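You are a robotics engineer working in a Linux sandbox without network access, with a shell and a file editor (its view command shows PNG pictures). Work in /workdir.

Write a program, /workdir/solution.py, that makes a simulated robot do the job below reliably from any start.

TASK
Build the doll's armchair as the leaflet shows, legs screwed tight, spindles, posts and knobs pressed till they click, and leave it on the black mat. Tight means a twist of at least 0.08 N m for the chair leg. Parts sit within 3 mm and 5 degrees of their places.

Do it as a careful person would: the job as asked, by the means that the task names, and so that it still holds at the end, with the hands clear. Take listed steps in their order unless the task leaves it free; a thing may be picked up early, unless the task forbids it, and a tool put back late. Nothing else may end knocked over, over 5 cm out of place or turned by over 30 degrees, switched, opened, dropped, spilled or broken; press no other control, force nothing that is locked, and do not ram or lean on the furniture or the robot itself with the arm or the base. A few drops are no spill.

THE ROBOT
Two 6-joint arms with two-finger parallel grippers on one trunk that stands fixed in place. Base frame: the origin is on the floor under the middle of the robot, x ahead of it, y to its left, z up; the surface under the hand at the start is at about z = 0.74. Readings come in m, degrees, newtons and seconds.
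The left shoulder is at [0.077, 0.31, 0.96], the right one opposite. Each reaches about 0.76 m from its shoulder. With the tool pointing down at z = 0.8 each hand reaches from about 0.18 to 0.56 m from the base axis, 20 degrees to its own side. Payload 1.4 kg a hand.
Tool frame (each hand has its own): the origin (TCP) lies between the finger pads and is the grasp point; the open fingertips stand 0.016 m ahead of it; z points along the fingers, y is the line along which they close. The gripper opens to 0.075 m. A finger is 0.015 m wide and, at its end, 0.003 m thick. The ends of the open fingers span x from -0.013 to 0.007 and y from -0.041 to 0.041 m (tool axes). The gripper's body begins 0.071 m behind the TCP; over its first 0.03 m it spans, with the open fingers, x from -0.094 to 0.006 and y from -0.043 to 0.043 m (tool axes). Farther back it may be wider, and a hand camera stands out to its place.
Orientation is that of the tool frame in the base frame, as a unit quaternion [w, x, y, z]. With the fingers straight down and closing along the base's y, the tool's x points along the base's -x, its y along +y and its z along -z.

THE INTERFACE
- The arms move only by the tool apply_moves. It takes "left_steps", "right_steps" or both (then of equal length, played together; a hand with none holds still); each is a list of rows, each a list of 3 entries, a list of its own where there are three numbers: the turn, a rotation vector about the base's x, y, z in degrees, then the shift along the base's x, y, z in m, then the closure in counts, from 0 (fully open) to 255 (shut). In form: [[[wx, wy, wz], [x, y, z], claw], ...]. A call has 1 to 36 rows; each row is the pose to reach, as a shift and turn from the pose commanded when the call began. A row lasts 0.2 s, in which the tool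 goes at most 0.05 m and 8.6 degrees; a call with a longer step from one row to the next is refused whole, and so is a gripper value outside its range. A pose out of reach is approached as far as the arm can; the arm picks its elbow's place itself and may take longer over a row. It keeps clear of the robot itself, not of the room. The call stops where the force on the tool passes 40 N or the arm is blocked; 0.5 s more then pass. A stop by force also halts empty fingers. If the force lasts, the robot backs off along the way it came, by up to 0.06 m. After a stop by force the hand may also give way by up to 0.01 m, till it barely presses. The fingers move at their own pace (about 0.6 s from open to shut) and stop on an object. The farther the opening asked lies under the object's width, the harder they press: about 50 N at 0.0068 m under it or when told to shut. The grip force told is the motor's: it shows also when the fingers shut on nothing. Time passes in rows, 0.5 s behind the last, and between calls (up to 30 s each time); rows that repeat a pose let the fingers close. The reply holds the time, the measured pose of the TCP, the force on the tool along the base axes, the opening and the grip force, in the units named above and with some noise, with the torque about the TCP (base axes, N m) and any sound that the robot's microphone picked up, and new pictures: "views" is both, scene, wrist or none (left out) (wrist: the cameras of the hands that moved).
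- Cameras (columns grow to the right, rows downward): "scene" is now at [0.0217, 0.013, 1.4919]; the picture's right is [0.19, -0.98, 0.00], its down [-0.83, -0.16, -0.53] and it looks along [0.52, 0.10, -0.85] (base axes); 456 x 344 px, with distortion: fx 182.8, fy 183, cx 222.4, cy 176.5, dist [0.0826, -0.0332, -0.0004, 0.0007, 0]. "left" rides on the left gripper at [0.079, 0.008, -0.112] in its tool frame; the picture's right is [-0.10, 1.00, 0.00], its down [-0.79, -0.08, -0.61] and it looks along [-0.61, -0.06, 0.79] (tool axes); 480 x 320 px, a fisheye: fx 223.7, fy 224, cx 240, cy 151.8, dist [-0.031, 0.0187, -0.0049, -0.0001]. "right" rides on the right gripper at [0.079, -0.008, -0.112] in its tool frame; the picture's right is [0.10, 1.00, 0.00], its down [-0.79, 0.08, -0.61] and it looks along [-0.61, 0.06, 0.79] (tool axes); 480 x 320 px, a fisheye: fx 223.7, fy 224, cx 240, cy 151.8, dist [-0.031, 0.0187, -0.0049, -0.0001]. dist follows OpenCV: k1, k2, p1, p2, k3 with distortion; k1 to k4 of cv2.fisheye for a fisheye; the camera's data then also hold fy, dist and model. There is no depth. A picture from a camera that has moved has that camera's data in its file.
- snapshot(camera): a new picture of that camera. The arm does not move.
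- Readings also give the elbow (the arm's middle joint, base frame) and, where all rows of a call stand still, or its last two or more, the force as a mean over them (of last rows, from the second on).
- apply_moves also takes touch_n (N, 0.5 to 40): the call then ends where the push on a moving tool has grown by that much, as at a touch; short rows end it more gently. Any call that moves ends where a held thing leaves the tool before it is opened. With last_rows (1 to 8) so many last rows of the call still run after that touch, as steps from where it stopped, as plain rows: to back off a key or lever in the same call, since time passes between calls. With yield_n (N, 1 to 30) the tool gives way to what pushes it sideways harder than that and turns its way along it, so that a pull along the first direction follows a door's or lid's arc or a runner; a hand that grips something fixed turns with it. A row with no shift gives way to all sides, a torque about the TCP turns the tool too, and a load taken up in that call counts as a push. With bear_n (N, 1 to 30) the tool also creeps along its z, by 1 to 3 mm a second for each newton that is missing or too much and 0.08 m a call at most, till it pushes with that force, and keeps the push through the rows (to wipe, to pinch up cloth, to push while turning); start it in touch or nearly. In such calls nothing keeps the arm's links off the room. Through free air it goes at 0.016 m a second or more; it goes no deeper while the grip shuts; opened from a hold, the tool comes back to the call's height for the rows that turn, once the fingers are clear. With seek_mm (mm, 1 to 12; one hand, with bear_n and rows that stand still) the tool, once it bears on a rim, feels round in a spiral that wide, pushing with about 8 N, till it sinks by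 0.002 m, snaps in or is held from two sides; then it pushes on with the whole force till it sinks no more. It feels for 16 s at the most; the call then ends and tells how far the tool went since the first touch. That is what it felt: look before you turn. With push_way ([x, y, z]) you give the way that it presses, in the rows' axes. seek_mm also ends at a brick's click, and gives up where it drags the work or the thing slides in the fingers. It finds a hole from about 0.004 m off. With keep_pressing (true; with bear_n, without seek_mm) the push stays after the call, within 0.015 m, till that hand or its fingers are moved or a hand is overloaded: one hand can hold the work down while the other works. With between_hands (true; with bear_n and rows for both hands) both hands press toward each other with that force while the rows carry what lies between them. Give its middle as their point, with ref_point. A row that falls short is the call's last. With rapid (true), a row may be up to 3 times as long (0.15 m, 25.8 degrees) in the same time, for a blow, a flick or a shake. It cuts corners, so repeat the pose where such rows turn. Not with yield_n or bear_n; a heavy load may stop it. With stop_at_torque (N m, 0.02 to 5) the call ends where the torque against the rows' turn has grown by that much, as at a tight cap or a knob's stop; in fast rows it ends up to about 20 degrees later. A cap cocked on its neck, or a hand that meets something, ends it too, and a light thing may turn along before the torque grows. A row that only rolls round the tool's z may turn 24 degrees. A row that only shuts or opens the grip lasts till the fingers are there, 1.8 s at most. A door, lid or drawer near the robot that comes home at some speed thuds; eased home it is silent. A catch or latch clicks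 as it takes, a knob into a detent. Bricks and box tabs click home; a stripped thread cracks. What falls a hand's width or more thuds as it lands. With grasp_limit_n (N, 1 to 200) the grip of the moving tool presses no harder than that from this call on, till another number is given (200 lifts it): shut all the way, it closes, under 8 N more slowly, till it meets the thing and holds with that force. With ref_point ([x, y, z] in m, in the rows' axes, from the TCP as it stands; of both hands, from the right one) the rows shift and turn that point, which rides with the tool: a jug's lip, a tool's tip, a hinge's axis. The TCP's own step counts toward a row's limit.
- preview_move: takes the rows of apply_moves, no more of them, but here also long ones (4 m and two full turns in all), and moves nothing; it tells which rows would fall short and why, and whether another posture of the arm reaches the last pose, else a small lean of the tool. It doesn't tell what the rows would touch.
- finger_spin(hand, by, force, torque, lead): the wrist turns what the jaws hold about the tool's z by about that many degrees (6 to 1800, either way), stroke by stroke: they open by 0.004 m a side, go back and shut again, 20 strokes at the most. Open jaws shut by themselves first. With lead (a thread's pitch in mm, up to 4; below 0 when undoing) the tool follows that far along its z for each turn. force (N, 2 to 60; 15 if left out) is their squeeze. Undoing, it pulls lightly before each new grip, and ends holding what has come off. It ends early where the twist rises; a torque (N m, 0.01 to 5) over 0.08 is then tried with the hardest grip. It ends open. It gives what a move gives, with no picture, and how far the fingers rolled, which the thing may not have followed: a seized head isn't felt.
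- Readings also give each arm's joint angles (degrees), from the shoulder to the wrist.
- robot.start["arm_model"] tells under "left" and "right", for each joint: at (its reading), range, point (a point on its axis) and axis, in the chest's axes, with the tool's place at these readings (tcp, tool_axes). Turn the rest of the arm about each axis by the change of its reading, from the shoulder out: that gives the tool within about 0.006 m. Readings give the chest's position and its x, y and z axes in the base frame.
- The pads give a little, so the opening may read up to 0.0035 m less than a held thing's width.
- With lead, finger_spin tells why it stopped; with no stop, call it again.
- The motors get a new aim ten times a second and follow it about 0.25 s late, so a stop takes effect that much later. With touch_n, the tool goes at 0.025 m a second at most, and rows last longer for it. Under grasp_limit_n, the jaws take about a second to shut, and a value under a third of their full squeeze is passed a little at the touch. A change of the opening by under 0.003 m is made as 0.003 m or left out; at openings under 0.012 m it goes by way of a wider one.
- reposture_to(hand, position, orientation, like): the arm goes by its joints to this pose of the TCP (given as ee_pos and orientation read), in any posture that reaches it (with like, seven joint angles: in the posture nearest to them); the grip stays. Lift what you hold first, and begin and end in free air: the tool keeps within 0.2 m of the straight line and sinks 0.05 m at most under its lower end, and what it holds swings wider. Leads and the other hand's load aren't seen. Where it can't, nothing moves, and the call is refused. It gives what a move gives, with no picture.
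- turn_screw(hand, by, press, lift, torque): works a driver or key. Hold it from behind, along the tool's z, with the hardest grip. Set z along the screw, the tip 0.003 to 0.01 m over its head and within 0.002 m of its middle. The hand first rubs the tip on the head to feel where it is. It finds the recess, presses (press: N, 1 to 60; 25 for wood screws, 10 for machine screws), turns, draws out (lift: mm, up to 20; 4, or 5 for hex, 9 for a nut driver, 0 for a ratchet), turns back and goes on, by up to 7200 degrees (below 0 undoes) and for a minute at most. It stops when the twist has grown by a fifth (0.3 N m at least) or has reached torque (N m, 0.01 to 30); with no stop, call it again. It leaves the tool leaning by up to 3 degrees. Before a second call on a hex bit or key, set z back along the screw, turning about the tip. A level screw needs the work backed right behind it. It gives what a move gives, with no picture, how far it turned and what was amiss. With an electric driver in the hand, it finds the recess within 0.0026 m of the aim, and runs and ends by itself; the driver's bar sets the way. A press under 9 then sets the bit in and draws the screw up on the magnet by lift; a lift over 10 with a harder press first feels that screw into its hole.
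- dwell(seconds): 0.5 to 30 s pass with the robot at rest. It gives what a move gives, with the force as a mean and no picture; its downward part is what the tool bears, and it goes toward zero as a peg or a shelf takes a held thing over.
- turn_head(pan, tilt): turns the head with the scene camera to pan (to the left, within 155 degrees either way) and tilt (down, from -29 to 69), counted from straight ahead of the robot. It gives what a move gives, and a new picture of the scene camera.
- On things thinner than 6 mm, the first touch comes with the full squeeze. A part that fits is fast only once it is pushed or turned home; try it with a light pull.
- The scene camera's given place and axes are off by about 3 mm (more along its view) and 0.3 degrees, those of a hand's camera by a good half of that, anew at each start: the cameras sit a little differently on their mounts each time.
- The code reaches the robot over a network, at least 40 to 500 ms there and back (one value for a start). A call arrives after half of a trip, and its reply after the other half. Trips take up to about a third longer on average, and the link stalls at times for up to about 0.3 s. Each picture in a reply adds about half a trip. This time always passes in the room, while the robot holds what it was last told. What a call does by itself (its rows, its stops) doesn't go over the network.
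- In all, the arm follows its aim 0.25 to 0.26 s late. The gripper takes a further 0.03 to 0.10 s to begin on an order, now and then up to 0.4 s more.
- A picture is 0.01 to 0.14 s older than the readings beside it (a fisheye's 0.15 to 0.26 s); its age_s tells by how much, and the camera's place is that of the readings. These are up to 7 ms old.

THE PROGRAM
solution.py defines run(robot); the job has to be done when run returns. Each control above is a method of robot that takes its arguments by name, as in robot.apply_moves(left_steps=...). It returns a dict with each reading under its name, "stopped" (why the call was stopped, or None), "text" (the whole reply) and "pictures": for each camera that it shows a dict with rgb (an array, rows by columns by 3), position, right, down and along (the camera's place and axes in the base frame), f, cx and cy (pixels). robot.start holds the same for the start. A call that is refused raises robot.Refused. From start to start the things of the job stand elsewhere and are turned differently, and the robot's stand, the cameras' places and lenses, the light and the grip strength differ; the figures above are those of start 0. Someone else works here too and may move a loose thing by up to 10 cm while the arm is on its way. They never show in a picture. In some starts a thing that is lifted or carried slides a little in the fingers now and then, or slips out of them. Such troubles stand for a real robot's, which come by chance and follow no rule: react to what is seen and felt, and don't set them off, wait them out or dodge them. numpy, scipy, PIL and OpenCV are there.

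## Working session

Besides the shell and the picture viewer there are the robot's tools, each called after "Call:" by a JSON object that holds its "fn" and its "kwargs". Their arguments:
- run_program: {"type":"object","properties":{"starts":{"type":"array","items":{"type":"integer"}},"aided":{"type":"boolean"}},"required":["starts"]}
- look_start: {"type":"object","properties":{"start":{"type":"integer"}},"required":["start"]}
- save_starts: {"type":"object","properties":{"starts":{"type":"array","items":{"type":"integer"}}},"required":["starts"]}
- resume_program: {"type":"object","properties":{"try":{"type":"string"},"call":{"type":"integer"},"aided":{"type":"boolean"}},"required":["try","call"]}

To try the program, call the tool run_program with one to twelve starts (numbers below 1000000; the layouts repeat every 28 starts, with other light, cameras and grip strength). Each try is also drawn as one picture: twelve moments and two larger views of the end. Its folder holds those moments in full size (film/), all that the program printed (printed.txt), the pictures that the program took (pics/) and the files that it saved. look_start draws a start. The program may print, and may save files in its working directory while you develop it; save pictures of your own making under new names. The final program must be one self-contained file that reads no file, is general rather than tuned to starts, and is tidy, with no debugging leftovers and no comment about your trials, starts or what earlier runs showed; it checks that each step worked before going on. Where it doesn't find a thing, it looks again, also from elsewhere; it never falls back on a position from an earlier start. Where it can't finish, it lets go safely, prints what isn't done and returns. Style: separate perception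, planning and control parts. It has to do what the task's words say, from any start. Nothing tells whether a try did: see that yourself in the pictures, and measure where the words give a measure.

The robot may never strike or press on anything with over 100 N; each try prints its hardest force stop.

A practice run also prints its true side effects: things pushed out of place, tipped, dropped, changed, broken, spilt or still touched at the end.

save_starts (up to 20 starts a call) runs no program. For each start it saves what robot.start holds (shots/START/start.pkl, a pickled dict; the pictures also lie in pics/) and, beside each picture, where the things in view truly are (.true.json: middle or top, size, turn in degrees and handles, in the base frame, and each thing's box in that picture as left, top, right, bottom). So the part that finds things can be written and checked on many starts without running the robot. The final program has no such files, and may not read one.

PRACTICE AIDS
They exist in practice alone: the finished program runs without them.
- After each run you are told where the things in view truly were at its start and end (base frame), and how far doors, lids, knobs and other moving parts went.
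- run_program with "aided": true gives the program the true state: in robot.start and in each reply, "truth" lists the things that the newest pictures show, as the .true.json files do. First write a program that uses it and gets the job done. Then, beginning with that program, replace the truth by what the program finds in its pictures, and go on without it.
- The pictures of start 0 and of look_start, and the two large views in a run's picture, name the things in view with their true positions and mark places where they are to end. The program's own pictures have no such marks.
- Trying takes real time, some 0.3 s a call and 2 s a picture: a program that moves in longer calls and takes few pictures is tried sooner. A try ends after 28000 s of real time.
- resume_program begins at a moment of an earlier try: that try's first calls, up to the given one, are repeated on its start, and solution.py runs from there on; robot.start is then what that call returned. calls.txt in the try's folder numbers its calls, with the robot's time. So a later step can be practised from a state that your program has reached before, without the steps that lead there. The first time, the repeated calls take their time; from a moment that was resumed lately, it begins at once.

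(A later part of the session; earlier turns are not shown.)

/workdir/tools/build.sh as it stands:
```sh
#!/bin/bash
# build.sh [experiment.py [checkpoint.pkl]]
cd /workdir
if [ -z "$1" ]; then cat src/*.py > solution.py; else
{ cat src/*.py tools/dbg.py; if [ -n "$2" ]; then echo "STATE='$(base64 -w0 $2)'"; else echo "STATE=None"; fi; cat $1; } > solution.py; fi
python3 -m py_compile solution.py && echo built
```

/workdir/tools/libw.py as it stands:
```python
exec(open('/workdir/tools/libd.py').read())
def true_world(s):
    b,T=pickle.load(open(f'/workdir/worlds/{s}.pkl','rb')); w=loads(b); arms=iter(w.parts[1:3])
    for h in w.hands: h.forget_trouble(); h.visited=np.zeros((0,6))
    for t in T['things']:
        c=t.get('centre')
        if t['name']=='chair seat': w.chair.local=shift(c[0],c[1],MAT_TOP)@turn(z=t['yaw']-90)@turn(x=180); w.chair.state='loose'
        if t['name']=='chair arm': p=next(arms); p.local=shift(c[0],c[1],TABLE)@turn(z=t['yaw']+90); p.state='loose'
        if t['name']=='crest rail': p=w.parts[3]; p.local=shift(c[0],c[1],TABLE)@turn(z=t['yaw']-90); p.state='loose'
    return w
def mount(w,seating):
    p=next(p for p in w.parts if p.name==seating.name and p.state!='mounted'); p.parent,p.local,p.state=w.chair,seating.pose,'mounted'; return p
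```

```bash
cd /workdir; cat src/h2_finding.py src/h3_fitting.py
```

```text
# ======================================================================================
# Control: searching for the workplace and for the parts.
# ======================================================================================

RECOGNISED = 0.66
HEAD_POSES = [(0, 55), (-15, 62), (15, 48)]


class Finder(Skills):
    def scene_view(self):
        return self.world.view("scene", self.rig.pictures("scene")["scene"])

    def survey(self):
        """Find the workplace, how the cameras sit on the hands, and how far off the hands' readings are."""
        world, rig = self.world, self.rig
        for hand in world.hands:
            rig.sweep(hand, [hand.joints_for(parking(hand))], 0.04)
        heads = iter(HEAD_POSES)
        while not world.survey(rig.pictures("scene")["scene"]):
            pan, tilt = next(heads, (None, None))
            if pan is None:
                raise Stuck("the workplace is not found")
            rig.call("turn_head", pan=pan, tilt=tilt)
        self.spot_chair()
        middle = world.station.position
        for hand in world.hands:
            for opening in (FULL_OPENING, 0.025):
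                rig.set_opening(hand, opening)
                world.calibrate(hand, rig.pictures(hand.side)[hand.side])
            side = hand.linkage.sign
            for T in (tool_pose((middle[0] - 0.1, middle[1] + 0.15 * side, 0.97), -15 * side, 15),
                      tool_pose((middle[0] - 0.08, middle[1] + 0.03 * side, 0.9), -30 * side, 25)):
                self.travel(hand, T)
                self.look([hand.side])
            self.park(hand)

    def recognise(self, part, view, guesses):
        """Whether a view shows a part, and no other of the same wood, about one of these poses. If not, the old belief stays."""
        belief, least = (part.state, part.parent, part.local, part.doubt), RECOGNISED
        alike = {other.name: other for other in self.world.parts
                 if other.state == "unseen" and other.name != part.name and other.shapes[0].material == part.shapes[0].material}
        for other in alike.values() if guesses else []:
            part.state = "unseen"
            rivals = self.world.candidates(other, view, carry(guesses[0], part.shapes[0].centre), 0.03)[:1]
            least = max(least, self.world.identify(other, view, rivals) if rivals else 0)
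            other.state = "unseen"
        if guesses and self.world.identify(part, view, guesses) > least:
            return True
        part.state, part.parent, part.local, part.doubt = belief
        return False

    def spot_chair(self):
        """Search for the chair without moving a hand. Tells whether it was found."""
        pictures = self.rig.pictures("scene", *[hand.side for hand in self.world.hands if hand.sees(self.chair.middle, 0.45)])
        self.world.track(pictures)
        return self.world.locate_chair([self.world.view(name, picture) for name, picture in pictures.items()])

    def peer(self, point, distance, across=None, part=None):
        """Bring a free hand's camera to where it sees a point well. Gives that hand, or None."""
        for hand in sorted(self.world.hands, key=lambda hand: length(point - hand.linkage.foot)):
            T = None if hand.held else viewpoint(self.world, hand, point, None, distance, across, part)
            if T is not None:
                with contextlib.suppress(NoWay):
                    self.travel(hand, T)
                    return hand
        return None

    def close_view(self, point, distance, across=None, part=None):
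        """A view of a point from a hand's camera, in which the landmarks are where they should be; None if there is none."""
        hand = self.peer(point, distance, across, part)
        for _ in range(2) if hand else ():
            pictures = self.rig.pictures(hand.side)
            self.world.track(pictures)
            view = self.world.view(hand.side, pictures[hand.side])
            if not self.world.belies(view):
                return view
            hand.shunned.append(hand.q)
            self.rig.call("dwell", seconds=1)
        return None

    def inspect(self, part, guess):
        """Look closely at where a part seems to lie, until it is seen from its side. Tells whether it is there."""
        shape, seen = part.shapes[0], False
        for _ in range(3):
            point = carry(guess, shape.centre)
            view = self.close_view(point, 0.13 + shape.radius, guess[:3, :3] @ part.lengthwise, part)
            if view is None or not self.recognise(part, view, self.world.candidates(part, view, point, 0.04)[:1]):
                break
            guess, seen = part.T, True
            if abs(unit(point - view.position) @ guess[:3, :3] @ part.lengthwise) < 0.55:
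                break
        return seen

    def views_of_bench(self, part):
        """Ever more views to search for a part in: from the head, and then from the hands, until all of the bench is shown.

        The hands look first at what is hidden from the head, and near where the part was last or where its like lie.
        """
        alike = [other.position for other in self.world.parts if other.name == part.name and other.state == "loose"]
        near = part.middle if part.taken_from is not None else alike[0] if alike else self.world.station.position
        for hand in self.world.hands:
            if not hand.held:
                self.park(hand)
        view, spots = self.scene_view(), self.world.bench_spots()
        shown = view.bares(spots - (0, 0, 0.005), self.world.scene(view))
        spots = spots[np.argsort(np.linalg.norm((spots - near)[:, :2], axis=1) + 0.35 * shown)]
        yield view
        while len(spots):
            view, distances = self.close_view(spots[0], 0.22), np.linalg.norm(spots - spots[0], axis=1)
            if view is None:
                spots = spots[distances > 0.04]
                continue
            shown = view.bares(spots - (0, 0, 0.005), self.world.scene(view)) & (np.linalg.norm(spots - view.position, axis=1) < 0.38)
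            spots = spots[~shown & (distances > 0.02)]
            yield view

    def search(self, part, views):
        """Inspect the places where some views seem to show a part, new places first. Tells whether it was found."""
        tried = []

        def visits(guess):
            return sum(length(carry(guess, part.shapes[0].centre) - carry(other, part.shapes[0].centre)) < 0.02 for other in tried)

        for view in views:
            for guess in sorted(self.world.candidates(part, view)[:12], key=visits)[:3]:
                if visits(guess) < 2:
                    tried.append(guess)
                    if self.inspect(part, guess):
                        return True
        return False

    def find(self, part):
        if not self.search(part, self.views_of_bench(part)):
            raise Stuck(f"the {part.name} is not found")

    def find_chair(self):
        """Search for the chair, and make sure from close by of how it lies."""
        if self.spot_chair() or any(self.world.locate_chair([view]) for view in self.views_of_bench(self.chair)):
            self.peer(self.chair.middle, 0.26, part=self.chair)
            if self.spot_chair():
                return
        raise Stuck("the chair is not found")

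    def find_loose_parts(self, thoroughly=False):
        """Look for the parts that have not been seen, and for those that have gone from where they lay."""
        for hand in self.world.hands:
            self.park(hand)
        view = self.scene_view()
        for part in sorted(self.world.parts[1:], key=lambda part: -np.ptp(part.shapes[0].probes[:, :3], axis=0).prod()):
            if part.state == "loose" and self.world.is_gone(part, view):
                part.state, part.taken_from = "unseen", part.T
            if part.state == "unseen" and not self.search(part, [view]) and (thoroughly or part.name != "knob"):
                self.search(part, self.views_of_bench(part))

    def find_in_hand(self, part):
        """Find how a part has slid and swung between the fingers."""
        hand = part.parent
        self.post_watcher(hand, part.middle, [])
        pictures = self.rig.pictures(*self.eyes(hand, part.middle))
        self.world.find_between_pads(part, pictures, (0, 15, -15, 30, -30, 50, -50, 75, -75), (0, 0.01, -0.01))

    def is_in_place(self, part):
        """Whether a part that was missed in its rack or on the chair is there after all, seen from another side."""
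        nearest = min(self.world.hands, key=lambda hand: length(hand.position - part.middle))
        hand = self.peer(part.middle, 0.2, part.middle - nearest.camera.position, part)
        parts = [part, self.chair] if part.state == "mounted" else [part]
        return hand is not None and part not in self.world.track(self.rig.pictures(hand.side), parts)

    def find_again(self, part):
        if part.state == "held":
            self.find_in_hand(part)
        elif part is self.chair:
            self.find_chair()
        elif not (self.inspect(part, part.T) if part.state == "loose" else part.state != "unseen" and self.is_in_place(part)):
            part.attach(None)
            part.state, part.turned, part.done, part.taken_from = "unseen", 0.0, False, part.T
            self.find(part)


# ======================================================================================
# Control: fitting parts, screwing legs and turning the chair over.
# ======================================================================================

DOWN = vec(0, 0, -1)
STROKE_OPENING = 0.040
THREAD_PITCH = 0.001
THREAD_LENGTH = 0.003
SURELY_FREE = 1020
CLICKING = ("spindle", "tall post", "short post", "knob")
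FIRM_PUSHES = (19, 25, 32)
GENTLE_PUSHES = (4, 8)


class Fitter(Skills):
    def tool_for(self, part, home, height):
        """The pose of the tool with which a held part is so high above its home, which is given in the chair's axes."""
        return self.chair.T @ home @ shift(z=height) @ inverse(part.local)

    def height_of(self, part, home):
        return carry(inverse(self.chair.T @ home) @ part.T, part.pins)[:, 2].max()

    def is_past(self, part, home, mouth):
        """Whether a part has gone down past a mouth. The farther aside it seems, the surer that must be, since the arm flexes."""
        aside = np.linalg.norm((carry(inverse(self.chair.T @ home) @ part.T, part.pins) - part.pins)[:, :2], axis=1).max()
        return mouth - self.height_of(part, home) > np.clip(aside, 0.003, 0.006)

    def home_of(self, part, seating):
        """The pose of a part when it is home. It keeps the way that it faces as far as its symmetry allows."""
        facing, step = heading((inverse(self.chair.T @ seating.pose) @ part.T)[:3, 0]), SYMMETRY[part.name]
        return seating.pose @ turn(z=step * round(facing / step) if step else facing)

    def watch(self, part):
        """Bring a held part and the chair up to date."""
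        self.look(self.eyes(part.parent, part.position), part, self.chair)

    def present(self, part, move, seating):
        """Hold a part just above the place where it meets the chair, in sight of the other hand's camera."""
        hand, home, mouth = move.hand, inverse(self.chair.T) @ move.target.pose, seating.mouths[0]
        tools = [self.tool_for(part, home, height) for height in (mouth + 0.02, mouth / 2, 0)]
        self.make_way(hand, tools)
        self.travel(hand, tools[0])
        self.post_watcher(hand, origin(move.target.pose @ shift(z=seating.mouths[:2].mean())), tools)
        part.doubt = widen(part.doubt, 3 * part.drift())
        self.watch(part)
        if leeway(hand.joints_for(np.array([self.tool_for(part, home, height) for height in (mouth, 0)]))).min() < 1:
            raise Stuck(f"the {part.name} cannot be fitted in this grip")
        self.rig.clicked, part.pressed = False, 0
        self.glide(hand, self.tool_for(part, home, mouth + 0.02), self.tool_for(part, home, mouth + 0.005))

    def scrub(self, part, home, mouth):
        """Rub a part round in a widening spiral on the rim that it has landed on, pressing lightly."""
        hand, twist = part.parent, 1.2 * (len(part.pins) > 1)
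        spiral = [turn(z=angle) @ shift(0.0006 + angle / 600000) @ turn(z=twist * math.sin(angle / 130) - angle)
                  for angle in range(0, 1081, 45)]
        self.rig.exert(hand, 2.5 * DOWN, part.position, later=True)
        self.glide(hand, *[self.tool_for(part, home @ offset, mouth - 0.002) for offset in spiral],
                   self.tool_for(part, home, mouth - 0.005), step=0.002, free=False)
        self.rig.exert(hand, later=True)

    def engage(self, part, home, mouth):
        """Lower a part past a height at which it may catch. If it lands on the rim, scrub; if that fails, lift it and aim anew."""
        hand = part.parent
        for _ in range(5):
            if self.height_of(part, home) > mouth + 0.008:
                self.glide(hand, self.tool_for(part, home, mouth + 0.005), step=0.006, free=False)
            self.watch(part)
            if self.height_of(part, home) > mouth:
                self.rig.settle(hand, self.tool_for(part, home, mouth + 0.003), carry(part.local, part.pins), within=0.0007, tries=4)
            self.glide(hand, self.tool_for(part, home, mouth - 0.007), step=0.003, free=False)
            if not self.is_past(part, home, mouth):
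                self.scrub(part, home, mouth)
            if self.is_past(part, home, mouth):
                return
            self.glide(hand, self.tool_for(part, home, mouth + 0.004), step=0.004, free=False)
            part.doubt = widen(part.doubt, 2 * part.drift())
        self.glide(hand, self.tool_for(part, home, mouth + 0.02), step=0.006, free=False)
        raise Stuck(f"the {part.name} does not find its place", part)

    def press(self, part, home):
        """Push harder and harder, until the part has clicked or, if it is one that does not click, is down."""
        hand, clicks = part.parent, part.name in CLICKING
        forces = FIRM_PUSHES if clicks else GENTLE_PUSHES
        for force in forces:
            if self.rig.clicked if clicks else self.height_of(part, home) < 0.0007:
                break
            self.make_way(hand, [self.rig.aim_for(hand, share * force * DOWN, part.middle) for share in (0.3, 0.65, 1)])
            part.pressed += force == FIRM_PUSHES[-1]
            if self.rig.push(hand, force * DOWN, part.middle):
                break
        self.check(hand, self.rig.exert(hand, rows=6))
        part.done = clicks and self.rig.clicked

    def insert(self, part, seating):
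        """Take a held part down to its home from wherever it is on the way there, and let go of it."""
        hand, home = part.parent, self.home_of(part, seating)
        for mouth in seating.mouths:
            if not self.is_past(part, home, mouth):
                self.engage(part, home, mouth)
        self.glide(hand, self.tool_for(part, home, 0.001 if part.name == "leg" else -0.001), step=0.004, free=False)
        if part.name != "leg":
            self.press(part, home)
        if part.name in CLICKING and not part.done:
            part.doubt = widen(part.doubt, 3 * part.drift())
            self.watch(part)
            if not self.is_past(part, home, seating.mouths[0]):
                raise Stuck(f"the {part.name} is not in its hole")
        self.release(part, FINGER_GAP if part.name == "leg" else RELEASE_GAP, self.chair)
        part.local = home
        self.withdraw(hand)
        if part.name != "leg" and not part.done:
            self.verify(part, home, hand)

    def verify(self, part, home, hand):
        """Make sure by sight that a part is home which has not clicked: it has no click, or it has twice taken the hardest push."""
        part.doubt = spread(tilt=2, yaw=1, xy=0.0007, z=0.003)
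        self.look(self.eyes(hand, part.position), part, self.chair)
        *aside, height = origin(inverse(home) @ part.local)
        if part.name in CLICKING and part.pressed < 2 or math.hypot(*aside, max(height, 0)) > 0.002 or gap(part.local, home)[1] > 3:
            raise Stuck(f"the {part.name} is not home")
        part.local, part.done = home, True

    def screw(self, leg, seating):
        """Turn a leg stroke by stroke, until it is so tight that it drags the seat round while it is pressed down."""
        def follow_thread():
            leg.local = seating.pose @ shift(z=max(THREAD_LENGTH - THREAD_PITCH * leg.turned / 360, 0))

        def tools(*angles):
            follow_thread()
            return [pose(leg.position, facing) @ turn(z=first - angle) @ grip.pose for angle in angles]

        def arc(start, end, free=False):
            self.glide(hand, *tools(*np.linspace(start, end, int(abs(end - start) / 10) + 2)[1:]), step=0.022, free=free)

        def drags_seat(angle):
            """Go on with a stroke in small steps. Gives the angle reached, and whether the seat has come along."""
            self.look([hand.side], self.chair)
            before = heading(self.chair.T[:3, 0])
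            while angle < span - 6:
                step = min(12, span - angle)
                arc(angle, angle + step)
                angle, leg.turned = angle + step, leg.turned + step
                self.chair.local = turn_about(leg.position, DOWN * step / 3) @ self.chair.local
                self.chair.doubt = widen(self.chair.doubt, seen_from(inverse(leg.local), spread(yaw=5)))
                self.look([hand.side], self.chair)
                if wrap(before - heading(self.chair.T[:3, 0])) > 4:
                    return angle, True
            return angle, False

        follow_thread()
        (hand, grip, first, span), facing = plan_strokes(self.world, leg), leg.T[:3, :3]
        self.make_way(hand, tools(*np.linspace(0, span, 5)))
        self.rig.set_opening(hand, STROKE_OPENING, later=True)
        entry = Space(self.world, hand, STROKE_OPENING).withdrawal(*tools(span / 2))
        if entry is None:
            raise Stuck("no way to a leg")
        entry = inverse(*tools(span / 2)) @ entry
        self.travel(hand, tools(span / 2)[0] @ entry)
        self.look([hand.side], leg, self.chair)
        self.glide(hand, tools(span / 2)[0] @ entry, *tools(*np.linspace(span / 2, 0, 10)), step=0.014)
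        while leg.turned < 2 * SURELY_FREE:
            self.look([hand.side], self.chair)
            self.rig.settle(hand, *tools(0), within=0.0012, tries=3)
            angle = min(span, max(SURELY_FREE - leg.turned, 0))
            leg.turned += angle
            self.rig.shut(hand, later=True)
            self.rig.exert(hand, DOWN * (2 if angle == span else 5), leg.position, later=True)
            arc(0, angle)
            self.check_grip(hand, grip, leg)
            if angle < span:
                angle, leg.done = drags_seat(angle)
            self.rig.exert(hand, later=True)
            self.rig.set_opening(hand, STROKE_OPENING, later=not leg.done)
            if leg.done:
                return self.withdraw(hand)
            arc(angle, 0, free=True)
        raise Stuck("a leg does not get tight")

    def hangs_firmly(self, hand):
        """Look at the chair in a hand. Tells whether it is seen, and has not swung far between the pads."""
        self.chair.doubt = widen(self.chair.doubt, 2 * self.chair.drift())
        pictures = self.rig.pictures(hand.side, "scene")
        seen = (not self.world.track(pictures, [self.chair])
                or self.world.find_between_pads(self.chair, pictures, (0, 15, -15), (0, 0.012, -0.012, 0.024, -0.024)))
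        return seen and gap(self.chair.local, inverse(self.chair.grip.pose))[1] < 30

    def tumble(self, turnover, landing):
        """Take the chair, carry it along a path with its weight borne, and land it. If that fails on the way, take it back."""
        hand, grip, path = turnover.hand, turnover.grip, turnover.path

        def bear(*poses, step=0.012):
            """Take the chair through some poses, making up for as much of its swing between the pads as the arm can."""
            ways = [np.array(poses) @ blend(inverse(self.chair.local), grip.pose, share) for share in (0, 0.35, 0.7, 1)]
            tools = next((way for way in ways if leeway(hand.joints_for(way)).min() > 1 and straight_way(hand, way) is not None), ways[-1])
            self.glide(hand, *tools, step=step, free=False)
            trail.extend(tools)

        self.make_way(hand, path[::3] @ grip.pose)
        self.take(hand, grip, self.chair)
        trail, as_taken = [hand.T], self.chair.local
        self.rig.exert(hand, -CHAIR_WEIGHT * DOWN, carry(self.chair.T, CHAIR_MIDDLE), rows=4, later=True)
        try:
            for poses in ([shift(z=HOVER) @ self.chair.T], path[1:5], path[5:9], [*path[9:-1], shift(z=HOVER) @ landing]):
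                bear(*poses)
                if not self.hangs_firmly(hand):
                    raise Lost(self.chair)
        except Stuck:
            if hand.width > EMPTY_WIDTH:
                self.chair.local = as_taken
                self.glide(hand, *trail[::-1], free=False)
            raise
        bear(shift(z=-0.002) @ landing, step=0.004)
        self.rig.exert(hand, rows=3)

    def carry_by_leg(self, turnover):
        """Move the chair, or lay it on its side. It lands first right under the leg that is held, so that nothing twists that leg loose."""
        hand, end = turnover.hand, turnover.path[-1]
        held, axis = origin(end @ turnover.grip.pose), end[:3, 2]
        self.tumble(turnover, turn_about(held, 1.5 * axis * np.sign(np.cross(axis, origin(end) - held)[2])) @ end)
        self.leave(self.chair, end)
        self.withdraw(hand)
        self.chair.doubt = self.chair.doubt_on_bench(tilt=2, yaw=3, xy=0.004, z=0.001)
        self.look([hand.side, "scene"], self.chair)

    def stand_up(self, turnover):
        """Stand the chair on two feet, and let it down on the others with the lower finger."""
        hand, end, side = turnover.hand, turnover.path[-1], lying_side(self.chair)
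        self.tumble(turnover, end)
        self.leave(self.chair, end, (FORK_OPENING - turnover.grip.width) / 2)
        self.chair.local, way = lowering(self.chair.T, hand.T, side, turnover.tipped)
        self.glide(hand, *way, step=0.006, free=False)
        self.chair.doubt = self.chair.doubt_on_bench(tilt=0.3, yaw=3, xy=0.005, z=0.001)
        self.withdraw(hand)
        self.look([hand.side, "scene"], self.chair)
```

```bash
cd /workdir; for i in $(seq 1 60); do pgrep -f tools/mock.py >/dev/null || break; sleep 5; done; cat /tmp/m8.txt | tail -30; pgrep -af mock.py
```

```text
Trouble: need at least one array to concatenate
Trouble: need at least one array to concatenate
Trouble: need at least one array to concatenate
Trouble: need at least one array to concatenate
MOCK: slip arm
Trouble: the arm is not where it should be
MOCK: slide arm
The chair is built and stands on the mat.
start 8: robot 1226s calls 547 pics 165 cpu 185 takes 22 true mounted 16 yaw 0 [-0.022 -0.022]
```

```bash
cd /workdir; bash tools/build.sh; python3 -m py_compile solution.py; awk 'length>140' solution.py | wc -l; cp -r src bak/src_run24; pkill -f tools/mock.py; python3 -m pyflakes solution.py 2>&1 | head; wc solution.py
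```

```text
built
0
python3.13: No module named pyflakes
  3005  18272 154351 solution.py
```

Call:
{"fn": "run_program", "kwargs": {"starts": [193,201,204,178,179,180,181,182,183,184,185,186]}}

```text
start 193: the program ran to its end; ended at 1922 s after 878 calls; force stops 0; side effects: none; picture: runs/024_start193/film.png
truly, at the start (base frame, m): black mat top [0.33, 0.138, 0.742], turned -90.0 degrees; chair seat middle [0.311, 0.143, 0.757], turned 83.0 degrees; chair arm middle [0.318, 0.426, 0.747], turned -56.0 degrees; chair arm middle [0.57, 0.482, 0.747], turned -21.0 degrees; crest rail middle [0.291, -0.262, 0.753], turned -22.0 degrees; chair leg middle [0.44, 0.477, 0.796], turned 90.0 degrees; chair leg middle [0.44, 0.421, 0.796], turned 90.0 degrees; chair leg middle [0.44, 0.365, 0.796], turned 90.0 degrees; chair leg middle [0.44, 0.309, 0.796], turned 90.0 degrees; dark back spindle middle [0.33, -0.051, 0.826], turned -90.0 degrees; dark back spindle middle [0.33, -0.097, 0.826], turned -90.0 degrees; dark back spindle middle [0.33, -0.143, 0.826], turned -90.0 degrees; tall back post middle [0.44, -0.146, 0.84], turned -90.0 degrees; tall back post middle [0.44, -0.194, 0.84], turned -90.0 degrees; short arm post middle [0.44, -0.05, 0.789], turned -90.0 degrees; short arm post middle [0.44, -0.098, 0.789], turned -90.0 degrees
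truly, at the end (base frame, m): chair seat middle [0.352, 0.127, 0.846], turned -167.0 degrees; chair arm middle [0.415, 0.137, 0.922], turned -167.0 degrees; chair arm middle [0.291, 0.108, 0.922], turned -167.0 degrees; crest rail middle [0.363, 0.075, 1.007], turned -167.0 degrees; chair leg middle [0.277, 0.166, 0.792], turned -47.0 degrees; chair leg middle [0.302, 0.055, 0.792], turned 133.0 degrees; dark back spindle middle [0.393, 0.082, 0.926], turned -31.0 degrees; dark back spindle middle [0.363, 0.075, 0.926], turned -1.0 degrees; dark back spindle middle [0.334, 0.069, 0.926], turned -20.0 degrees; tall back post middle [0.426, 0.09, 0.94], turned -107.0 degrees; tall back post middle [0.301, 0.061, 0.94], turned -77.0 degrees; short arm post middle [0.406, 0.175, 0.889], turned -77.0 degrees; short arm post middle [0.281, 0.147, 0.889], turned -79.0 degrees; acorn knob middle [0.426, 0.09, 1.034], turned -154.0 degrees; acorn knob middle [0.301, 0.061, 1.034], turned 86.0 degrees; bowl foot middle [0.45, -0.555, 0.754], turned -90.0 degrees
Trouble: the arm is not where it should be
The chair is built and stands on the mat.

start 201: the program ran to its end; ended at 1816 s after 826 calls; force stops 0; side effects: none; picture: runs/024_start201/film.png
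truly, at the start (base frame, m): black mat top [0.38, -0.012, 0.742], turned -90.0 degrees; chair seat middle [0.365, -0.015, 0.757], turned 82.0 degrees; chair arm middle [0.295, 0.216, 0.747], turned -33.0 degrees; chair arm middle [0.534, 0.04, 0.747], turned 173.0 degrees; crest rail middle [0.273, -0.333, 0.753], turned 57.0 degrees; chair leg middle [0.49, 0.327, 0.796], turned 90.0 degrees; chair leg middle [0.49, 0.271, 0.796], turned 90.0 degrees; chair leg middle [0.49, 0.215, 0.796], turned 90.0 degrees; chair leg middle [0.49, 0.159, 0.796], turned 90.0 degrees; dark back spindle middle [0.38, -0.202, 0.826], turned -90.0 degrees; dark back spindle middle [0.38, -0.247, 0.826], turned -90.0 degrees; dark back spindle middle [0.38, -0.293, 0.826], turned -90.0 degrees; tall back post middle [0.49, -0.296, 0.84], turned -90.0 degrees; tall back post middle [0.49, -0.345, 0.84], turned -90.0 degrees; short arm post middle [0.49, -0.2, 0.789], turned -90.0 degrees; short arm post middle [0.49, -0.248, 0.789], turned -90.0 degrees
truly, at the end (base frame, m): chair seat middle [0.37, -0.009, 0.846], turned -103.0 degrees; chair arm middle [0.388, 0.051, 0.922], turned -103.0 degrees; chair arm middle [0.359, -0.072, 0.922], turned -103.0 degrees; crest rail middle [0.422, -0.022, 1.007], turned 77.0 degrees; chair leg middle [0.301, -0.059, 0.792], turned -103.0 degrees; chair leg middle [0.331, 0.066, 0.792], turned -118.0 degrees; chair leg middle [0.412, -0.085, 0.792], turned -117.0 degrees; dark back spindle middle [0.428, 0.008, 0.926], turned -43.0 degrees; dark back spindle middle [0.421, -0.022, 0.926], turned -2.0 degrees; dark back spindle middle [0.414, -0.051, 0.926], turned -12.0 degrees; tall back post middle [0.436, 0.041, 0.94], turned 32.0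 degrees; tall back post middle [0.406, -0.084, 0.94], turned -28.0 degrees; short arm post middle [0.35, 0.061, 0.889], turned -88.0 degrees; short arm post middle [0.321, -0.064, 0.889], turned -43.0 degrees; acorn knob middle [0.436, 0.041, 1.034], turned 89.0 degrees; acorn knob middle [0.406, -0.084, 1.034], turned 134.0 degrees
Trouble: the left hand was stopped: out of reach, approached as far as the arm can: row 1 (row 1: the arm would meet the other arm; short by 0.006 m and 1.0 degrees)
Trouble: no free way for the left hand
The chair is built and stands on the mat.

start 204: the program ran to its end; ended at 1852 s after 813 calls; force stops 0; side effects: none; picture: runs/024_start204/film.png
truly, at the start (base frame, m): black mat top [0.38, 0.088, 0.742], turned -90.0 degrees; chair seat middle [0.4, 0.086, 0.757], turned 82.0 degrees; chair arm middle [0.21, 0.152, 0.747], turned 177.0 degrees; chair arm middle [0.386, 0.41, 0.747], turned -175.0 degrees; crest rail middle [0.365, -0.293, 0.753], turned -12.0 degrees; chair leg middle [0.49, 0.427, 0.796], turned 90.0 degrees; chair leg middle [0.49, 0.371, 0.796], turned 90.0 degrees; chair leg middle [0.49, 0.315, 0.796], turned 90.0 degrees; chair leg middle [0.49, 0.259, 0.796], turned 90.0 degrees; dark back spindle middle [0.38, -0.102, 0.826], turned -90.0 degrees; dark back spindle middle [0.38, -0.147, 0.826], turned -90.0 degrees; dark back spindle middle [0.38, -0.193, 0.826], turned -90.0 degrees; tall back post middle [0.49, -0.196, 0.84], turned -90.0 degrees; tall back post middle [0.49, -0.245, 0.84], turned -90.0 degrees; short arm post middle [0.49, -0.1, 0.789], turned -90.0 degrees; short arm post middle [0.49, -0.148, 0.789], turned -90.0 degrees
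truly, at the end (base frame, m): chair seat middle [0.351, 0.068, 0.846], turned -89.0 degrees; chair arm middle [0.358, 0.004, 0.922], turned -89.0 degrees; chair arm middle [0.354, 0.132, 0.922], turned -89.0 degrees; crest rail middle [0.404, 0.069, 1.007], turned 91.0 degrees; chair leg middle [0.298, 0.002, 0.792], turned -89.0 degrees; chair leg middle [0.295, 0.13, 0.792], turned -133.0 degrees; chair leg middle [0.409, 0.133, 0.792], turned -118.0 degrees; dark back spindle middle [0.403, 0.099, 0.926], turned -44.0 degrees; dark back spindle middle [0.404, 0.069, 0.926], turned -14.0 degrees; dark back spindle middle [0.405, 0.039, 0.926], turned -12.0 degrees; tall back post middle [0.403, 0.133, 0.94], turned 16.0 degrees; tall back post middle [0.406, 0.005, 0.94], turned -29.0 degrees; short arm post middle [0.315, 0.131, 0.889], turned -14.0 degrees; short arm post middle [0.318, 0.003, 0.889], turned -28.0 degrees; acorn knob middle [0.406, 0.005, 1.034], turned 148.0 degrees; acorn knob middle [0.403, 0.133, 1.034], turned 149.0 degrees
Trouble: the knob is not home
The chair is built and stands on the mat.

start 178: the program ran to its end; ended at 1965 s after 765 calls; force stops 0; side effects: none; picture: runs/024_start178/film.png
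truly, at the start (base frame, m): black mat top [0.38, 0.038, 0.742], turned -90.0 degrees; chair seat middle [0.401, 0.059, 0.757], turned 92.0 degrees; chair arm middle [0.372, 0.291, 0.747], turned -99.0 degrees; chair arm middle [0.359, 0.43, 0.747], turned -141.0 degrees; crest rail middle [0.238, -0.154, 0.753], turned 93.0 degrees; chair leg middle [0.49, 0.377, 0.796], turned 90.0 degrees; chair leg middle [0.49, 0.321, 0.796], turned 90.0 degrees; chair leg middle [0.49, 0.265, 0.796], turned 90.0 degrees; chair leg middle [0.49, 0.209, 0.796], turned 90.0 degrees; dark back spindle middle [0.38, -0.151, 0.826], turned -90.0 degrees; dark back spindle middle [0.38, -0.197, 0.826], turned -90.0 degrees; dark back spindle middle [0.38, -0.243, 0.826], turned -90.0 degrees; tall back post middle [0.49, -0.246, 0.84], turned -90.0 degrees; tall back post middle [0.49, -0.294, 0.84], turned -90.0 degrees; short arm post middle [0.49, -0.15, 0.789], turned -90.0 degrees; short arm post middle [0.49, -0.198, 0.789], turned -90.0 degrees
truly, at the end (base frame, m): chair seat middle [0.371, 0.037, 0.846], turned -105.0 degrees; chair arm middle [0.359, -0.027, 0.922], turned -105.0 degrees; chair arm middle [0.391, 0.098, 0.922], turned -105.0 degrees; crest rail middle [0.423, 0.023, 1.007], turned 75.0 degrees; chair leg middle [0.302, -0.011, 0.792], turned -89.0 degrees; chair leg middle [0.334, 0.113, 0.792], turned -132.0 degrees; chair leg middle [0.412, -0.04, 0.792], turned -147.0 degrees; dark back spindle middle [0.43, 0.052, 0.926], turned -44.0 degrees; dark back spindle middle [0.422, 0.023, 0.926], turned 0.0 degrees; dark back spindle middle [0.415, -0.006, 0.926], turned -17.0 degrees; tall back post middle [0.439, 0.085, 0.94], turned 30.0 degrees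; tall back post middle [0.406, -0.039, 0.94], turned -30.0 degrees; short arm post middle [0.354, 0.108, 0.889], turned -30.0 degrees; short arm post middle [0.321, -0.016, 0.889], turned -45.0 degrees; acorn knob middle [0.439, 0.085, 1.034], turned 131.0 degrees; acorn knob middle [0.406, -0.039, 1.034], turned 99.0 degrees
Trouble: the knob is not where it should be
The chair is built and stands on the mat.

start 179: the program ran to its end; ended at 1880 s after 850 calls; force stops 0; side effects: none; picture: runs/024_start179/film.png
truly, at the start (base frame, m): black mat top [0.33, 0.088, 0.742], turned -90.0 degrees; chair seat middle [0.352, 0.095, 0.757], turned 87.0 degrees; chair arm middle [0.366, 0.305, 0.747], turned 16.0 degrees; chair arm middle [0.203, 0.473, 0.747], turned 21.0 degrees; crest rail middle [0.443, -0.331, 0.753], turned -163.0 degrees; chair leg middle [0.44, 0.427, 0.796], turned 90.0 degrees; chair leg middle [0.44, 0.371, 0.796], turned 90.0 degrees; chair leg middle [0.44, 0.315, 0.796], turned 90.0 degrees; chair leg middle [0.44, 0.259, 0.796], turned 90.0 degrees; dark back spindle middle [0.33, -0.101, 0.826], turned -90.0 degrees; dark back spindle middle [0.33, -0.147, 0.826], turned -90.0 degrees; dark back spindle middle [0.33, -0.193, 0.826], turned -90.0 degrees; tall back post middle [0.44, -0.196, 0.84], turned -90.0 degrees; tall back post middle [0.44, -0.244, 0.84], turned -90.0 degrees; short arm post middle [0.44, -0.1, 0.789], turned -90.0 degrees; short arm post middle [0.44, -0.148, 0.789], turned -90.0 degrees
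truly, at the end (base frame, m): chair seat middle [0.312, 0.09, 0.846], turned -91.0 degrees; chair arm middle [0.316, 0.026, 0.922], turned -91.0 degrees; chair arm middle [0.318, 0.153, 0.922], turned -91.0 degrees; crest rail middle [0.365, 0.089, 1.007], turned -91.0 degrees; chair leg middle [0.257, 0.027, 0.792], turned -76.0 degrees; chair leg middle [0.258, 0.155, 0.792], turned -105.0 degrees; dark back spindle middle [0.366, 0.119, 0.926], turned -31.0 degrees; dark back spindle middle [0.365, 0.089, 0.926], turned -1.0 degrees; dark back spindle middle [0.365, 0.059, 0.926], turned -34.0 degrees; tall back post middle [0.366, 0.153, 0.94], turned -61.0 degrees; tall back post middle [0.364, 0.025, 0.94], turned -30.0 degrees; short arm post middle [0.277, 0.026, 0.889], turned -31.0 degrees; acorn knob middle [0.364, 0.025, 1.034], turned 155.0 degrees; acorn knob middle [0.366, 0.153, 1.034], turned 100.0 degrees; red finial middle [0.27, 0.695, 0.751], turned -90.0 degrees; turned pillar middle [0.415, 0.71, 0.827], turned -90.0 degrees
Trouble: the arm is not where it should be
The chair is built and stands on the mat.

start 180: the program ran to its end; ended at 6214 s after 2558 calls; force stops 0; side effects: none; picture: runs/024_start180/film.png
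truly, at the start (base frame, m): black mat top [0.43, 0.138, 0.742], turned -90.0 degrees; chair seat middle [0.411, 0.138, 0.757], turned 98.0 degrees; chair arm middle [0.444, 0.312, 0.747], turned 107.0 degrees; chair arm middle [0.439, 0.456, 0.747], turned -46.0 degrees; crest rail middle [0.33, -0.18, 0.753], turned -146.0 degrees; chair leg middle [0.54, 0.477, 0.796], turned 90.0 degrees; chair leg middle [0.54, 0.421, 0.796], turned 90.0 degrees; chair leg middle [0.54, 0.365, 0.796], turned 90.0 degrees; chair leg middle [0.54, 0.309, 0.796], turned 90.0 degrees; dark back spindle middle [0.43, -0.051, 0.826], turned -90.0 degrees; dark back spindle middle [0.43, -0.097, 0.826], turned -90.0 degrees; dark back spindle middle [0.43, -0.143, 0.826], turned -90.0 degrees; tall back post middle [0.54, -0.146, 0.84], turned -90.0 degrees; tall back post middle [0.54, -0.194, 0.84], turned -90.0 degrees; short arm post middle [0.54, -0.05, 0.789], turned -90.0 degrees; short arm post middle [0.54, -0.098, 0.789], turned -90.0 degrees
truly, at the end (base frame, m): chair seat middle [0.437, 0.138, 0.846], turned -138.0 degrees; chair arm middle [0.488, 0.177, 0.922], turned -138.0 degrees; chair arm middle [0.392, 0.093, 0.922], turned -138.0 degrees; crest rail middle [0.472, 0.098, 1.007], turned -138.0 degrees; chair leg middle [0.352, 0.137, 0.792], turned -154.0 degrees; chair leg middle [0.448, 0.222, 0.792], turned -34.0 degrees; chair leg middle [0.428, 0.052, 0.792], turned 162.0 degrees; dark back spindle middle [0.494, 0.118, 0.926], turned -50.0 degrees; dark back spindle middle [0.472, 0.098, 0.926], turned -20.0 degrees; dark back spindle middle [0.449, 0.079, 0.926], turned -79.0 degrees; tall back post middle [0.52, 0.141, 0.94], turned -93.0 degrees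; tall back post middle [0.424, 0.056, 0.94], turned -62.0 degrees; short arm post middle [0.461, 0.207, 0.889], turned -108.0 degrees; short arm post middle [0.366, 0.122, 0.889], turned -64.0 degrees; acorn knob middle [0.52, 0.141, 1.034], turned 154.0 degrees; acorn knob middle [0.444, 0.162, 0.869], turned 84.0 degrees
Trouble: the knob is not where it should be
Trouble: the knob is not found
Trouble: the knob is not found
Trouble: the knob is not found
Trouble: the knob is not found
Trouble: the knob is not found
Trouble: the knob is not found
Trouble: the knob is not found
Trouble: the knob is not found
Trouble: the knob is not found
Trouble: the knob is not found
Trouble: the knob is not found
Giving up: the knob is not found
Not done: 1 x knob

start 181: the program ran to its end; ended at 2011 s after 797 calls; force stops 0; side effects: none; picture: runs/024_start181/film.png
truly, at the start (base frame, m): black mat top [0.38, 0.088, 0.742], turned -90.0 degrees; chair seat middle [0.395, 0.095, 0.757], turned 89.0 degrees; chair arm middle [0.248, 0.259, 0.748], turned 14.0 degrees; chair arm middle [0.409, 0.328, 0.747], turned 16.0 degrees; crest rail middle [0.22, -0.013, 0.754], turned -115.0 degrees; chair leg middle [0.49, 0.427, 0.796], turned 90.0 degrees; chair leg middle [0.49, 0.371, 0.796], turned 90.0 degrees; chair leg middle [0.49, 0.315, 0.796], turned 90.0 degrees; chair leg middle [0.49, 0.259, 0.796], turned 90.0 degrees; dark back spindle middle [0.38, -0.101, 0.826], turned -90.0 degrees; dark back spindle middle [0.38, -0.147, 0.826], turned -90.0 degrees; dark back spindle middle [0.38, -0.193, 0.826], turned -90.0 degrees; tall back post middle [0.49, -0.196, 0.84], turned -90.0 degrees; tall back post middle [0.49, -0.244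, 0.84], turned -90.0 degrees; short arm post middle [0.49, -0.1, 0.789], turned -90.0 degrees; short arm post middle [0.49, -0.148, 0.789], turned -90.0 degrees
truly, at the end (base frame, m): chair seat middle [0.354, 0.074, 0.846], turned -88.0 degrees; chair arm middle [0.36, 0.011, 0.922], turned -88.0 degrees; chair arm middle [0.356, 0.138, 0.922], turned -88.0 degrees; crest rail middle [0.407, 0.076, 1.007], turned 92.0 degrees; chair leg middle [0.301, 0.009, 0.792], turned -73.0 degrees; chair leg middle [0.297, 0.137, 0.792], turned -118.0 degrees; dark back spindle middle [0.406, 0.106, 0.926], turned -44.0 degrees; dark back spindle middle [0.407, 0.076, 0.926], turned -13.0 degrees; dark back spindle middle [0.408, 0.046, 0.926], turned -28.0 degrees; tall back post middle [0.405, 0.14, 0.94], turned -59.0 degrees; tall back post middle [0.409, 0.012, 0.94], turned -28.0 degrees; short arm post middle [0.317, 0.137, 0.889], turned -28.0 degrees; acorn knob middle [0.409, 0.012, 1.034], turned 157.0 degrees; acorn knob middle [0.405, 0.14, 1.034], turned 144.0 degrees; red finial middle [0.32, 0.695, 0.751], turned -90.0 degrees; turned pillar middle [0.465, 0.71, 0.827], turned -90.0 degrees
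The chair is built and stands on the mat.

start 182: the program ran to its end; ended at 1662 s after 817 calls; force stops 0; side effects: none; picture: runs/024_start182/film.png
truly, at the start (base frame, m): black mat top [0.43, 0.088, 0.742], turned -90.0 degrees; chair seat middle [0.417, 0.093, 0.757], turned 99.0 degrees; chair arm middle [0.285, 0.384, 0.747], turned 42.0 degrees; chair arm middle [0.412, 0.507, 0.747], turned -113.0 degrees; crest rail middle [0.291, -0.209, 0.753], turned 90.0 degrees; chair leg middle [0.54, 0.427, 0.796], turned 90.0 degrees; chair leg middle [0.54, 0.371, 0.796], turned 90.0 degrees; chair leg middle [0.54, 0.315, 0.796], turned 90.0 degrees; chair leg middle [0.54, 0.259, 0.796], turned 90.0 degrees; dark back spindle middle [0.43, -0.102, 0.826], turned -90.0 degrees; dark back spindle middle [0.43, -0.147, 0.826], turned -90.0 degrees; dark back spindle middle [0.43, -0.193, 0.826], turned -90.0 degrees; tall back post middle [0.54, -0.196, 0.84], turned -90.0 degrees; tall back post middle [0.54, -0.245, 0.84], turned -90.0 degrees; short arm post middle [0.54, -0.1, 0.789], turned -90.0 degrees; short arm post middle [0.54, -0.148, 0.789], turned -90.0 degrees
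truly, at the end (base frame, m): chair seat middle [0.444, 0.071, 0.846], turned -137.0 degrees; chair arm middle [0.494, 0.111, 0.922], turned -137.0 degrees; chair arm middle [0.399, 0.024, 0.922], turned -137.0 degrees; crest rail middle [0.48, 0.032, 1.007], turned 43.0 degrees; chair leg middle [0.359, 0.068, 0.792], turned -138.0 degrees; chair leg middle [0.437, -0.016, 0.792], turned 179.0 degrees; dark back spindle middle [0.502, 0.052, 0.926], turned -62.0 degrees; dark back spindle middle [0.48, 0.032, 0.926], turned -46.0 degrees; dark back spindle middle [0.458, 0.012, 0.926], turned -60.0 degrees; tall back post middle [0.527, 0.076, 0.94], turned -33.0 degrees; tall back post middle [0.433, -0.011, 0.94], turned -48.0 degrees; short arm post middle [0.467, 0.14, 0.889], turned -47.0 degrees; short arm post middle [0.373, 0.053, 0.889], turned -62.0 degrees; acorn knob middle [0.433, -0.011, 1.034], turned -133.0 degrees; acorn knob middle [0.527, 0.076, 1.034], turned 150.0 degrees; turned pillar middle [0.515, 0.709, 0.827], turned -90.0 degrees
The chair is built and stands on the mat.

start 183: the program ran to its end; ended at 1834 s after 794 calls; force stops 0; side effects: none; picture: runs/024_start183/film.png
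truly, at the start (base frame, m): black mat top [0.43, 0.038, 0.742], turned -90.0 degrees; chair seat middle [0.403, 0.033, 0.757], turned 87.0 degrees; chair arm middle [0.397, 0.224, 0.747], turned 33.0 degrees; chair arm middle [0.361, 0.426, 0.747], turned 79.0 degrees; crest rail middle [0.678, -0.295, 0.753], turned -130.0 degrees; chair leg middle [0.54, 0.377, 0.796], turned 90.0 degrees; chair leg middle [0.54, 0.321, 0.796], turned 90.0 degrees; chair leg middle [0.54, 0.265, 0.796], turned 90.0 degrees; chair leg middle [0.54, 0.209, 0.796], turned 90.0 degrees; dark back spindle middle [0.43, -0.152, 0.826], turned -90.0 degrees; dark back spindle middle [0.43, -0.197, 0.826], turned -90.0 degrees; dark back spindle middle [0.43, -0.243, 0.826], turned -90.0 degrees; tall back post middle [0.54, -0.246, 0.84], turned -90.0 degrees; tall back post middle [0.54, -0.295, 0.84], turned -90.0 degrees; short arm post middle [0.54, -0.15, 0.789], turned -90.0 degrees; short arm post middle [0.54, -0.198, 0.789], turned -90.0 degrees
truly, at the end (base frame, m): chair seat middle [0.445, 0.027, 0.846], turned -134.0 degrees; chair arm middle [0.493, 0.07, 0.922], turned -134.0 degrees; chair arm middle [0.403, -0.022, 0.922], turned -134.0 degrees; crest rail middle [0.483, -0.009, 1.007], turned -134.0 degrees; chair leg middle [0.361, 0.02, 0.792], turned -119.0 degrees; chair leg middle [0.45, 0.112, 0.792], turned -164.0 degrees; chair leg middle [0.443, -0.06, 0.792], turned -178.0 degrees; dark back spindle middle [0.504, 0.012, 0.926], turned -59.0 degrees; dark back spindle middle [0.483, -0.01, 0.926], turned -48.0 degrees; dark back spindle middle [0.462, -0.031, 0.926], turned -44.0 degrees; tall back post middle [0.527, 0.036, 0.94], turned -30.0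 degrees; tall back post middle [0.438, -0.056, 0.94], turned -45.0 degrees; short arm post middle [0.464, 0.098, 0.889], turned -45.0 degrees; short arm post middle [0.375, 0.006, 0.889], turned -59.0 degrees; acorn knob middle [0.527, 0.036, 1.034], turned 160.0 degrees; acorn knob middle [0.438, -0.056, 1.034], turned 165.0 degrees
Trouble: the left hand is held up
The chair is built and stands on the mat.

start 184: the program ran to its end; ended at 2130 s after 887 calls; force stops 0; side effects: none; picture: runs/024_start184/film.png
truly, at the start (base frame, m): black mat top [0.43, -0.012, 0.742], turned -90.0 degrees; chair seat middle [0.418, -0.009, 0.757], turned 98.0 degrees; chair arm middle [0.38, 0.21, 0.747], turned 154.0 degrees; chair arm middle [0.267, 0.237, 0.747], turned 24.0 degrees; crest rail middle [0.362, -0.336, 0.753], turned -85.0 degrees; chair leg middle [0.54, 0.327, 0.796], turned 90.0 degrees; chair leg middle [0.54, 0.271, 0.796], turned 90.0 degrees; chair leg middle [0.54, 0.215, 0.796], turned 90.0 degrees; chair leg middle [0.54, 0.159, 0.796], turned 90.0 degrees; dark back spindle middle [0.43, -0.202, 0.826], turned -90.0 degrees; dark back spindle middle [0.43, -0.247, 0.826], turned -90.0 degrees; dark back spindle middle [0.43, -0.293, 0.826], turned -90.0 degrees; tall back post middle [0.54, -0.296, 0.84], turned -90.0 degrees; tall back post middle [0.54, -0.345, 0.84], turned -90.0 degrees; short arm post middle [0.54, -0.2, 0.789], turned -90.0 degrees; short arm post middle [0.54, -0.248, 0.789], turned -90.0 degrees
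truly, at the end (base frame, m): chair seat middle [0.442, -0.002, 0.846], turned -137.0 degrees; chair arm middle [0.493, 0.038, 0.922], turned -137.0 degrees; chair arm middle [0.398, -0.05, 0.922], turned -137.0 degrees; crest rail middle [0.478, -0.041, 1.007], turned 43.0 degrees; chair leg middle [0.358, -0.006, 0.792], turned -122.0 degrees; chair leg middle [0.452, 0.082, 0.792], turned -167.0 degrees; chair leg middle [0.436, -0.089, 0.792], turned -167.0 degrees; dark back spindle middle [0.5, -0.021, 0.926], turned -62.0 degrees; dark back spindle middle [0.478, -0.041, 0.926], turned -32.0 degrees; dark back spindle middle [0.456, -0.062, 0.926], turned -49.0 degrees; tall back post middle [0.525, 0.002, 0.94], turned -2.0 degrees; tall back post middle [0.432, -0.085, 0.94], turned -48.0 degrees; short arm post middle [0.465, 0.067, 0.889], turned -48.0 degrees; short arm post middle [0.372, -0.02, 0.889], turned -47.0 degrees; acorn knob middle [0.525, 0.002, 1.034], turned 138.0 degrees; acorn knob middle [0.432, -0.085, 1.034], turned 34.0 degrees
Trouble: the knob is not where it should be
Trouble: the knob is not where it should be
The chair is built and stands on the mat.

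start 185: the program ran to its end; ended at 1909 s after 802 calls; force stops 0; side effects: none; picture: runs/024_start185/film.png
truly, at the start (base frame, m): black mat top [0.48, -0.062, 0.742], turned -90.0 degrees; chair seat middle [0.481, -0.072, 0.757], turned 89.0 degrees; chair arm middle [0.306, 0.069, 0.747], turned -178.0 degrees; chair arm middle [0.477, 0.298, 0.747], turned -99.0 degrees; crest rail middle [0.299, -0.236, 0.753], turned 87.0 degrees; chair leg middle [0.59, 0.277, 0.796], turned 90.0 degrees; chair leg middle [0.59, 0.221, 0.796], turned 90.0 degrees; chair leg middle [0.59, 0.165, 0.796], turned 90.0 degrees; chair leg middle [0.59, 0.109, 0.796], turned 90.0 degrees; dark back spindle middle [0.48, -0.251, 0.826], turned -90.0 degrees; dark back spindle middle [0.48, -0.297, 0.826], turned -90.0 degrees; dark back spindle middle [0.48, -0.343, 0.826], turned -90.0 degrees; tall back post middle [0.59, -0.346, 0.84], turned -90.0 degrees; tall back post middle [0.59, -0.394, 0.84], turned -90.0 degrees; short arm post middle [0.59, -0.25, 0.789], turned -90.0 degrees; short arm post middle [0.59, -0.298, 0.789], turned -90.0 degrees
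truly, at the end (base frame, m): black mat top [0.48, -0.062, 0.742], turned -90.0 degrees; chair seat middle [0.458, -0.069, 0.846], turned -122.0 degrees; chair arm middle [0.428, -0.127, 0.922], turned -122.0 degrees; chair arm middle [0.495, -0.017, 0.922], turned -122.0 degrees; crest rail middle [0.502, -0.097, 1.007], turned 58.0 degrees; chair leg middle [0.377, -0.095, 0.792], turned -121.0 degrees; chair leg middle [0.444, 0.014, 0.792], turned -77.0 degrees; chair leg middle [0.474, -0.155, 0.792], turned -94.0 degrees; chair leg middle [0.541, -0.046, 0.792], turned -63.0 degrees; dark back spindle middle [0.518, -0.072, 0.926], turned -46.0 degrees; dark back spindle middle [0.503, -0.097, 0.926], turned -17.0 degrees; dark back spindle middle [0.487, -0.123, 0.926], turned -31.0 degrees; tall back post middle [0.536, -0.043, 0.94], turned -3.0 degrees; tall back post middle [0.469, -0.152, 0.94], turned -32.0 degrees; short arm post middle [0.461, 0.003, 0.889], turned -47.0 degrees; short arm post middle [0.394, -0.106, 0.889], turned -47.0 degrees
The chair is built and stands on the mat.

start 186: the program ran to its end; ended at 1762 s after 807 calls; force stops 0; side effects: none; picture: runs/024_start186/film.png
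truly, at the start (base frame, m): black mat top [0.38, 0.038, 0.742], turned -90.0 degrees; chair seat middle [0.395, 0.029, 0.757], turned 91.0 degrees; chair arm middle [0.258, 0.201, 0.747], turned 131.0 degrees; chair arm middle [0.341, 0.389, 0.747], turned -167.0 degrees; crest rail middle [0.222, -0.047, 0.753], turned 102.0 degrees; chair leg middle [0.49, 0.377, 0.796], turned 90.0 degrees; chair leg middle [0.49, 0.321, 0.796], turned 90.0 degrees; chair leg middle [0.49, 0.265, 0.796], turned 90.0 degrees; chair leg middle [0.49, 0.209, 0.796], turned 90.0 degrees; dark back spindle middle [0.38, -0.152, 0.826], turned -90.0 degrees; dark back spindle middle [0.38, -0.197, 0.826], turned -90.0 degrees; dark back spindle middle [0.38, -0.243, 0.826], turned -90.0 degrees; tall back post middle [0.49, -0.246, 0.84], turned -90.0 degrees; tall back post middle [0.49, -0.295, 0.84], turned -90.0 degrees; short arm post middle [0.49, -0.15, 0.789], turned -90.0 degrees; short arm post middle [0.49, -0.198, 0.789], turned -90.0 degrees
truly, at the end (base frame, m): chair seat middle [0.36, 0.041, 0.846], turned -91.0 degrees; chair arm middle [0.364, -0.023, 0.922], turned -90.0 degrees; chair arm middle [0.365, 0.104, 0.922], turned -91.0 degrees; crest rail middle [0.412, 0.04, 1.007], turned 89.0 degrees; chair leg middle [0.304, -0.023, 0.792], turned -76.0 degrees; chair leg middle [0.305, 0.105, 0.792], turned -120.0 degrees; chair leg middle [0.418, -0.024, 0.792], turned -135.0 degrees; dark back spindle middle [0.413, 0.07, 0.926], turned -61.0 degrees; dark back spindle middle [0.413, 0.04, 0.926], turned -16.0 degrees; dark back spindle middle [0.412, 0.01, 0.926], turned -31.0 degrees; tall back post middle [0.413, 0.104, 0.94], turned -61.0 degrees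; tall back post middle [0.412, -0.024, 0.94], turned -30.0 degrees; short arm post middle [0.325, 0.105, 0.889], turned -31.0 degrees; short arm post middle [0.324, -0.023, 0.889], turned -31.0 degrees; acorn knob middle [0.412, -0.024, 1.034], turned 137.0 degrees; acorn knob middle [0.413, 0.104, 1.034], turned 112.0 degrees
The chair is built and stands on the mat.
```

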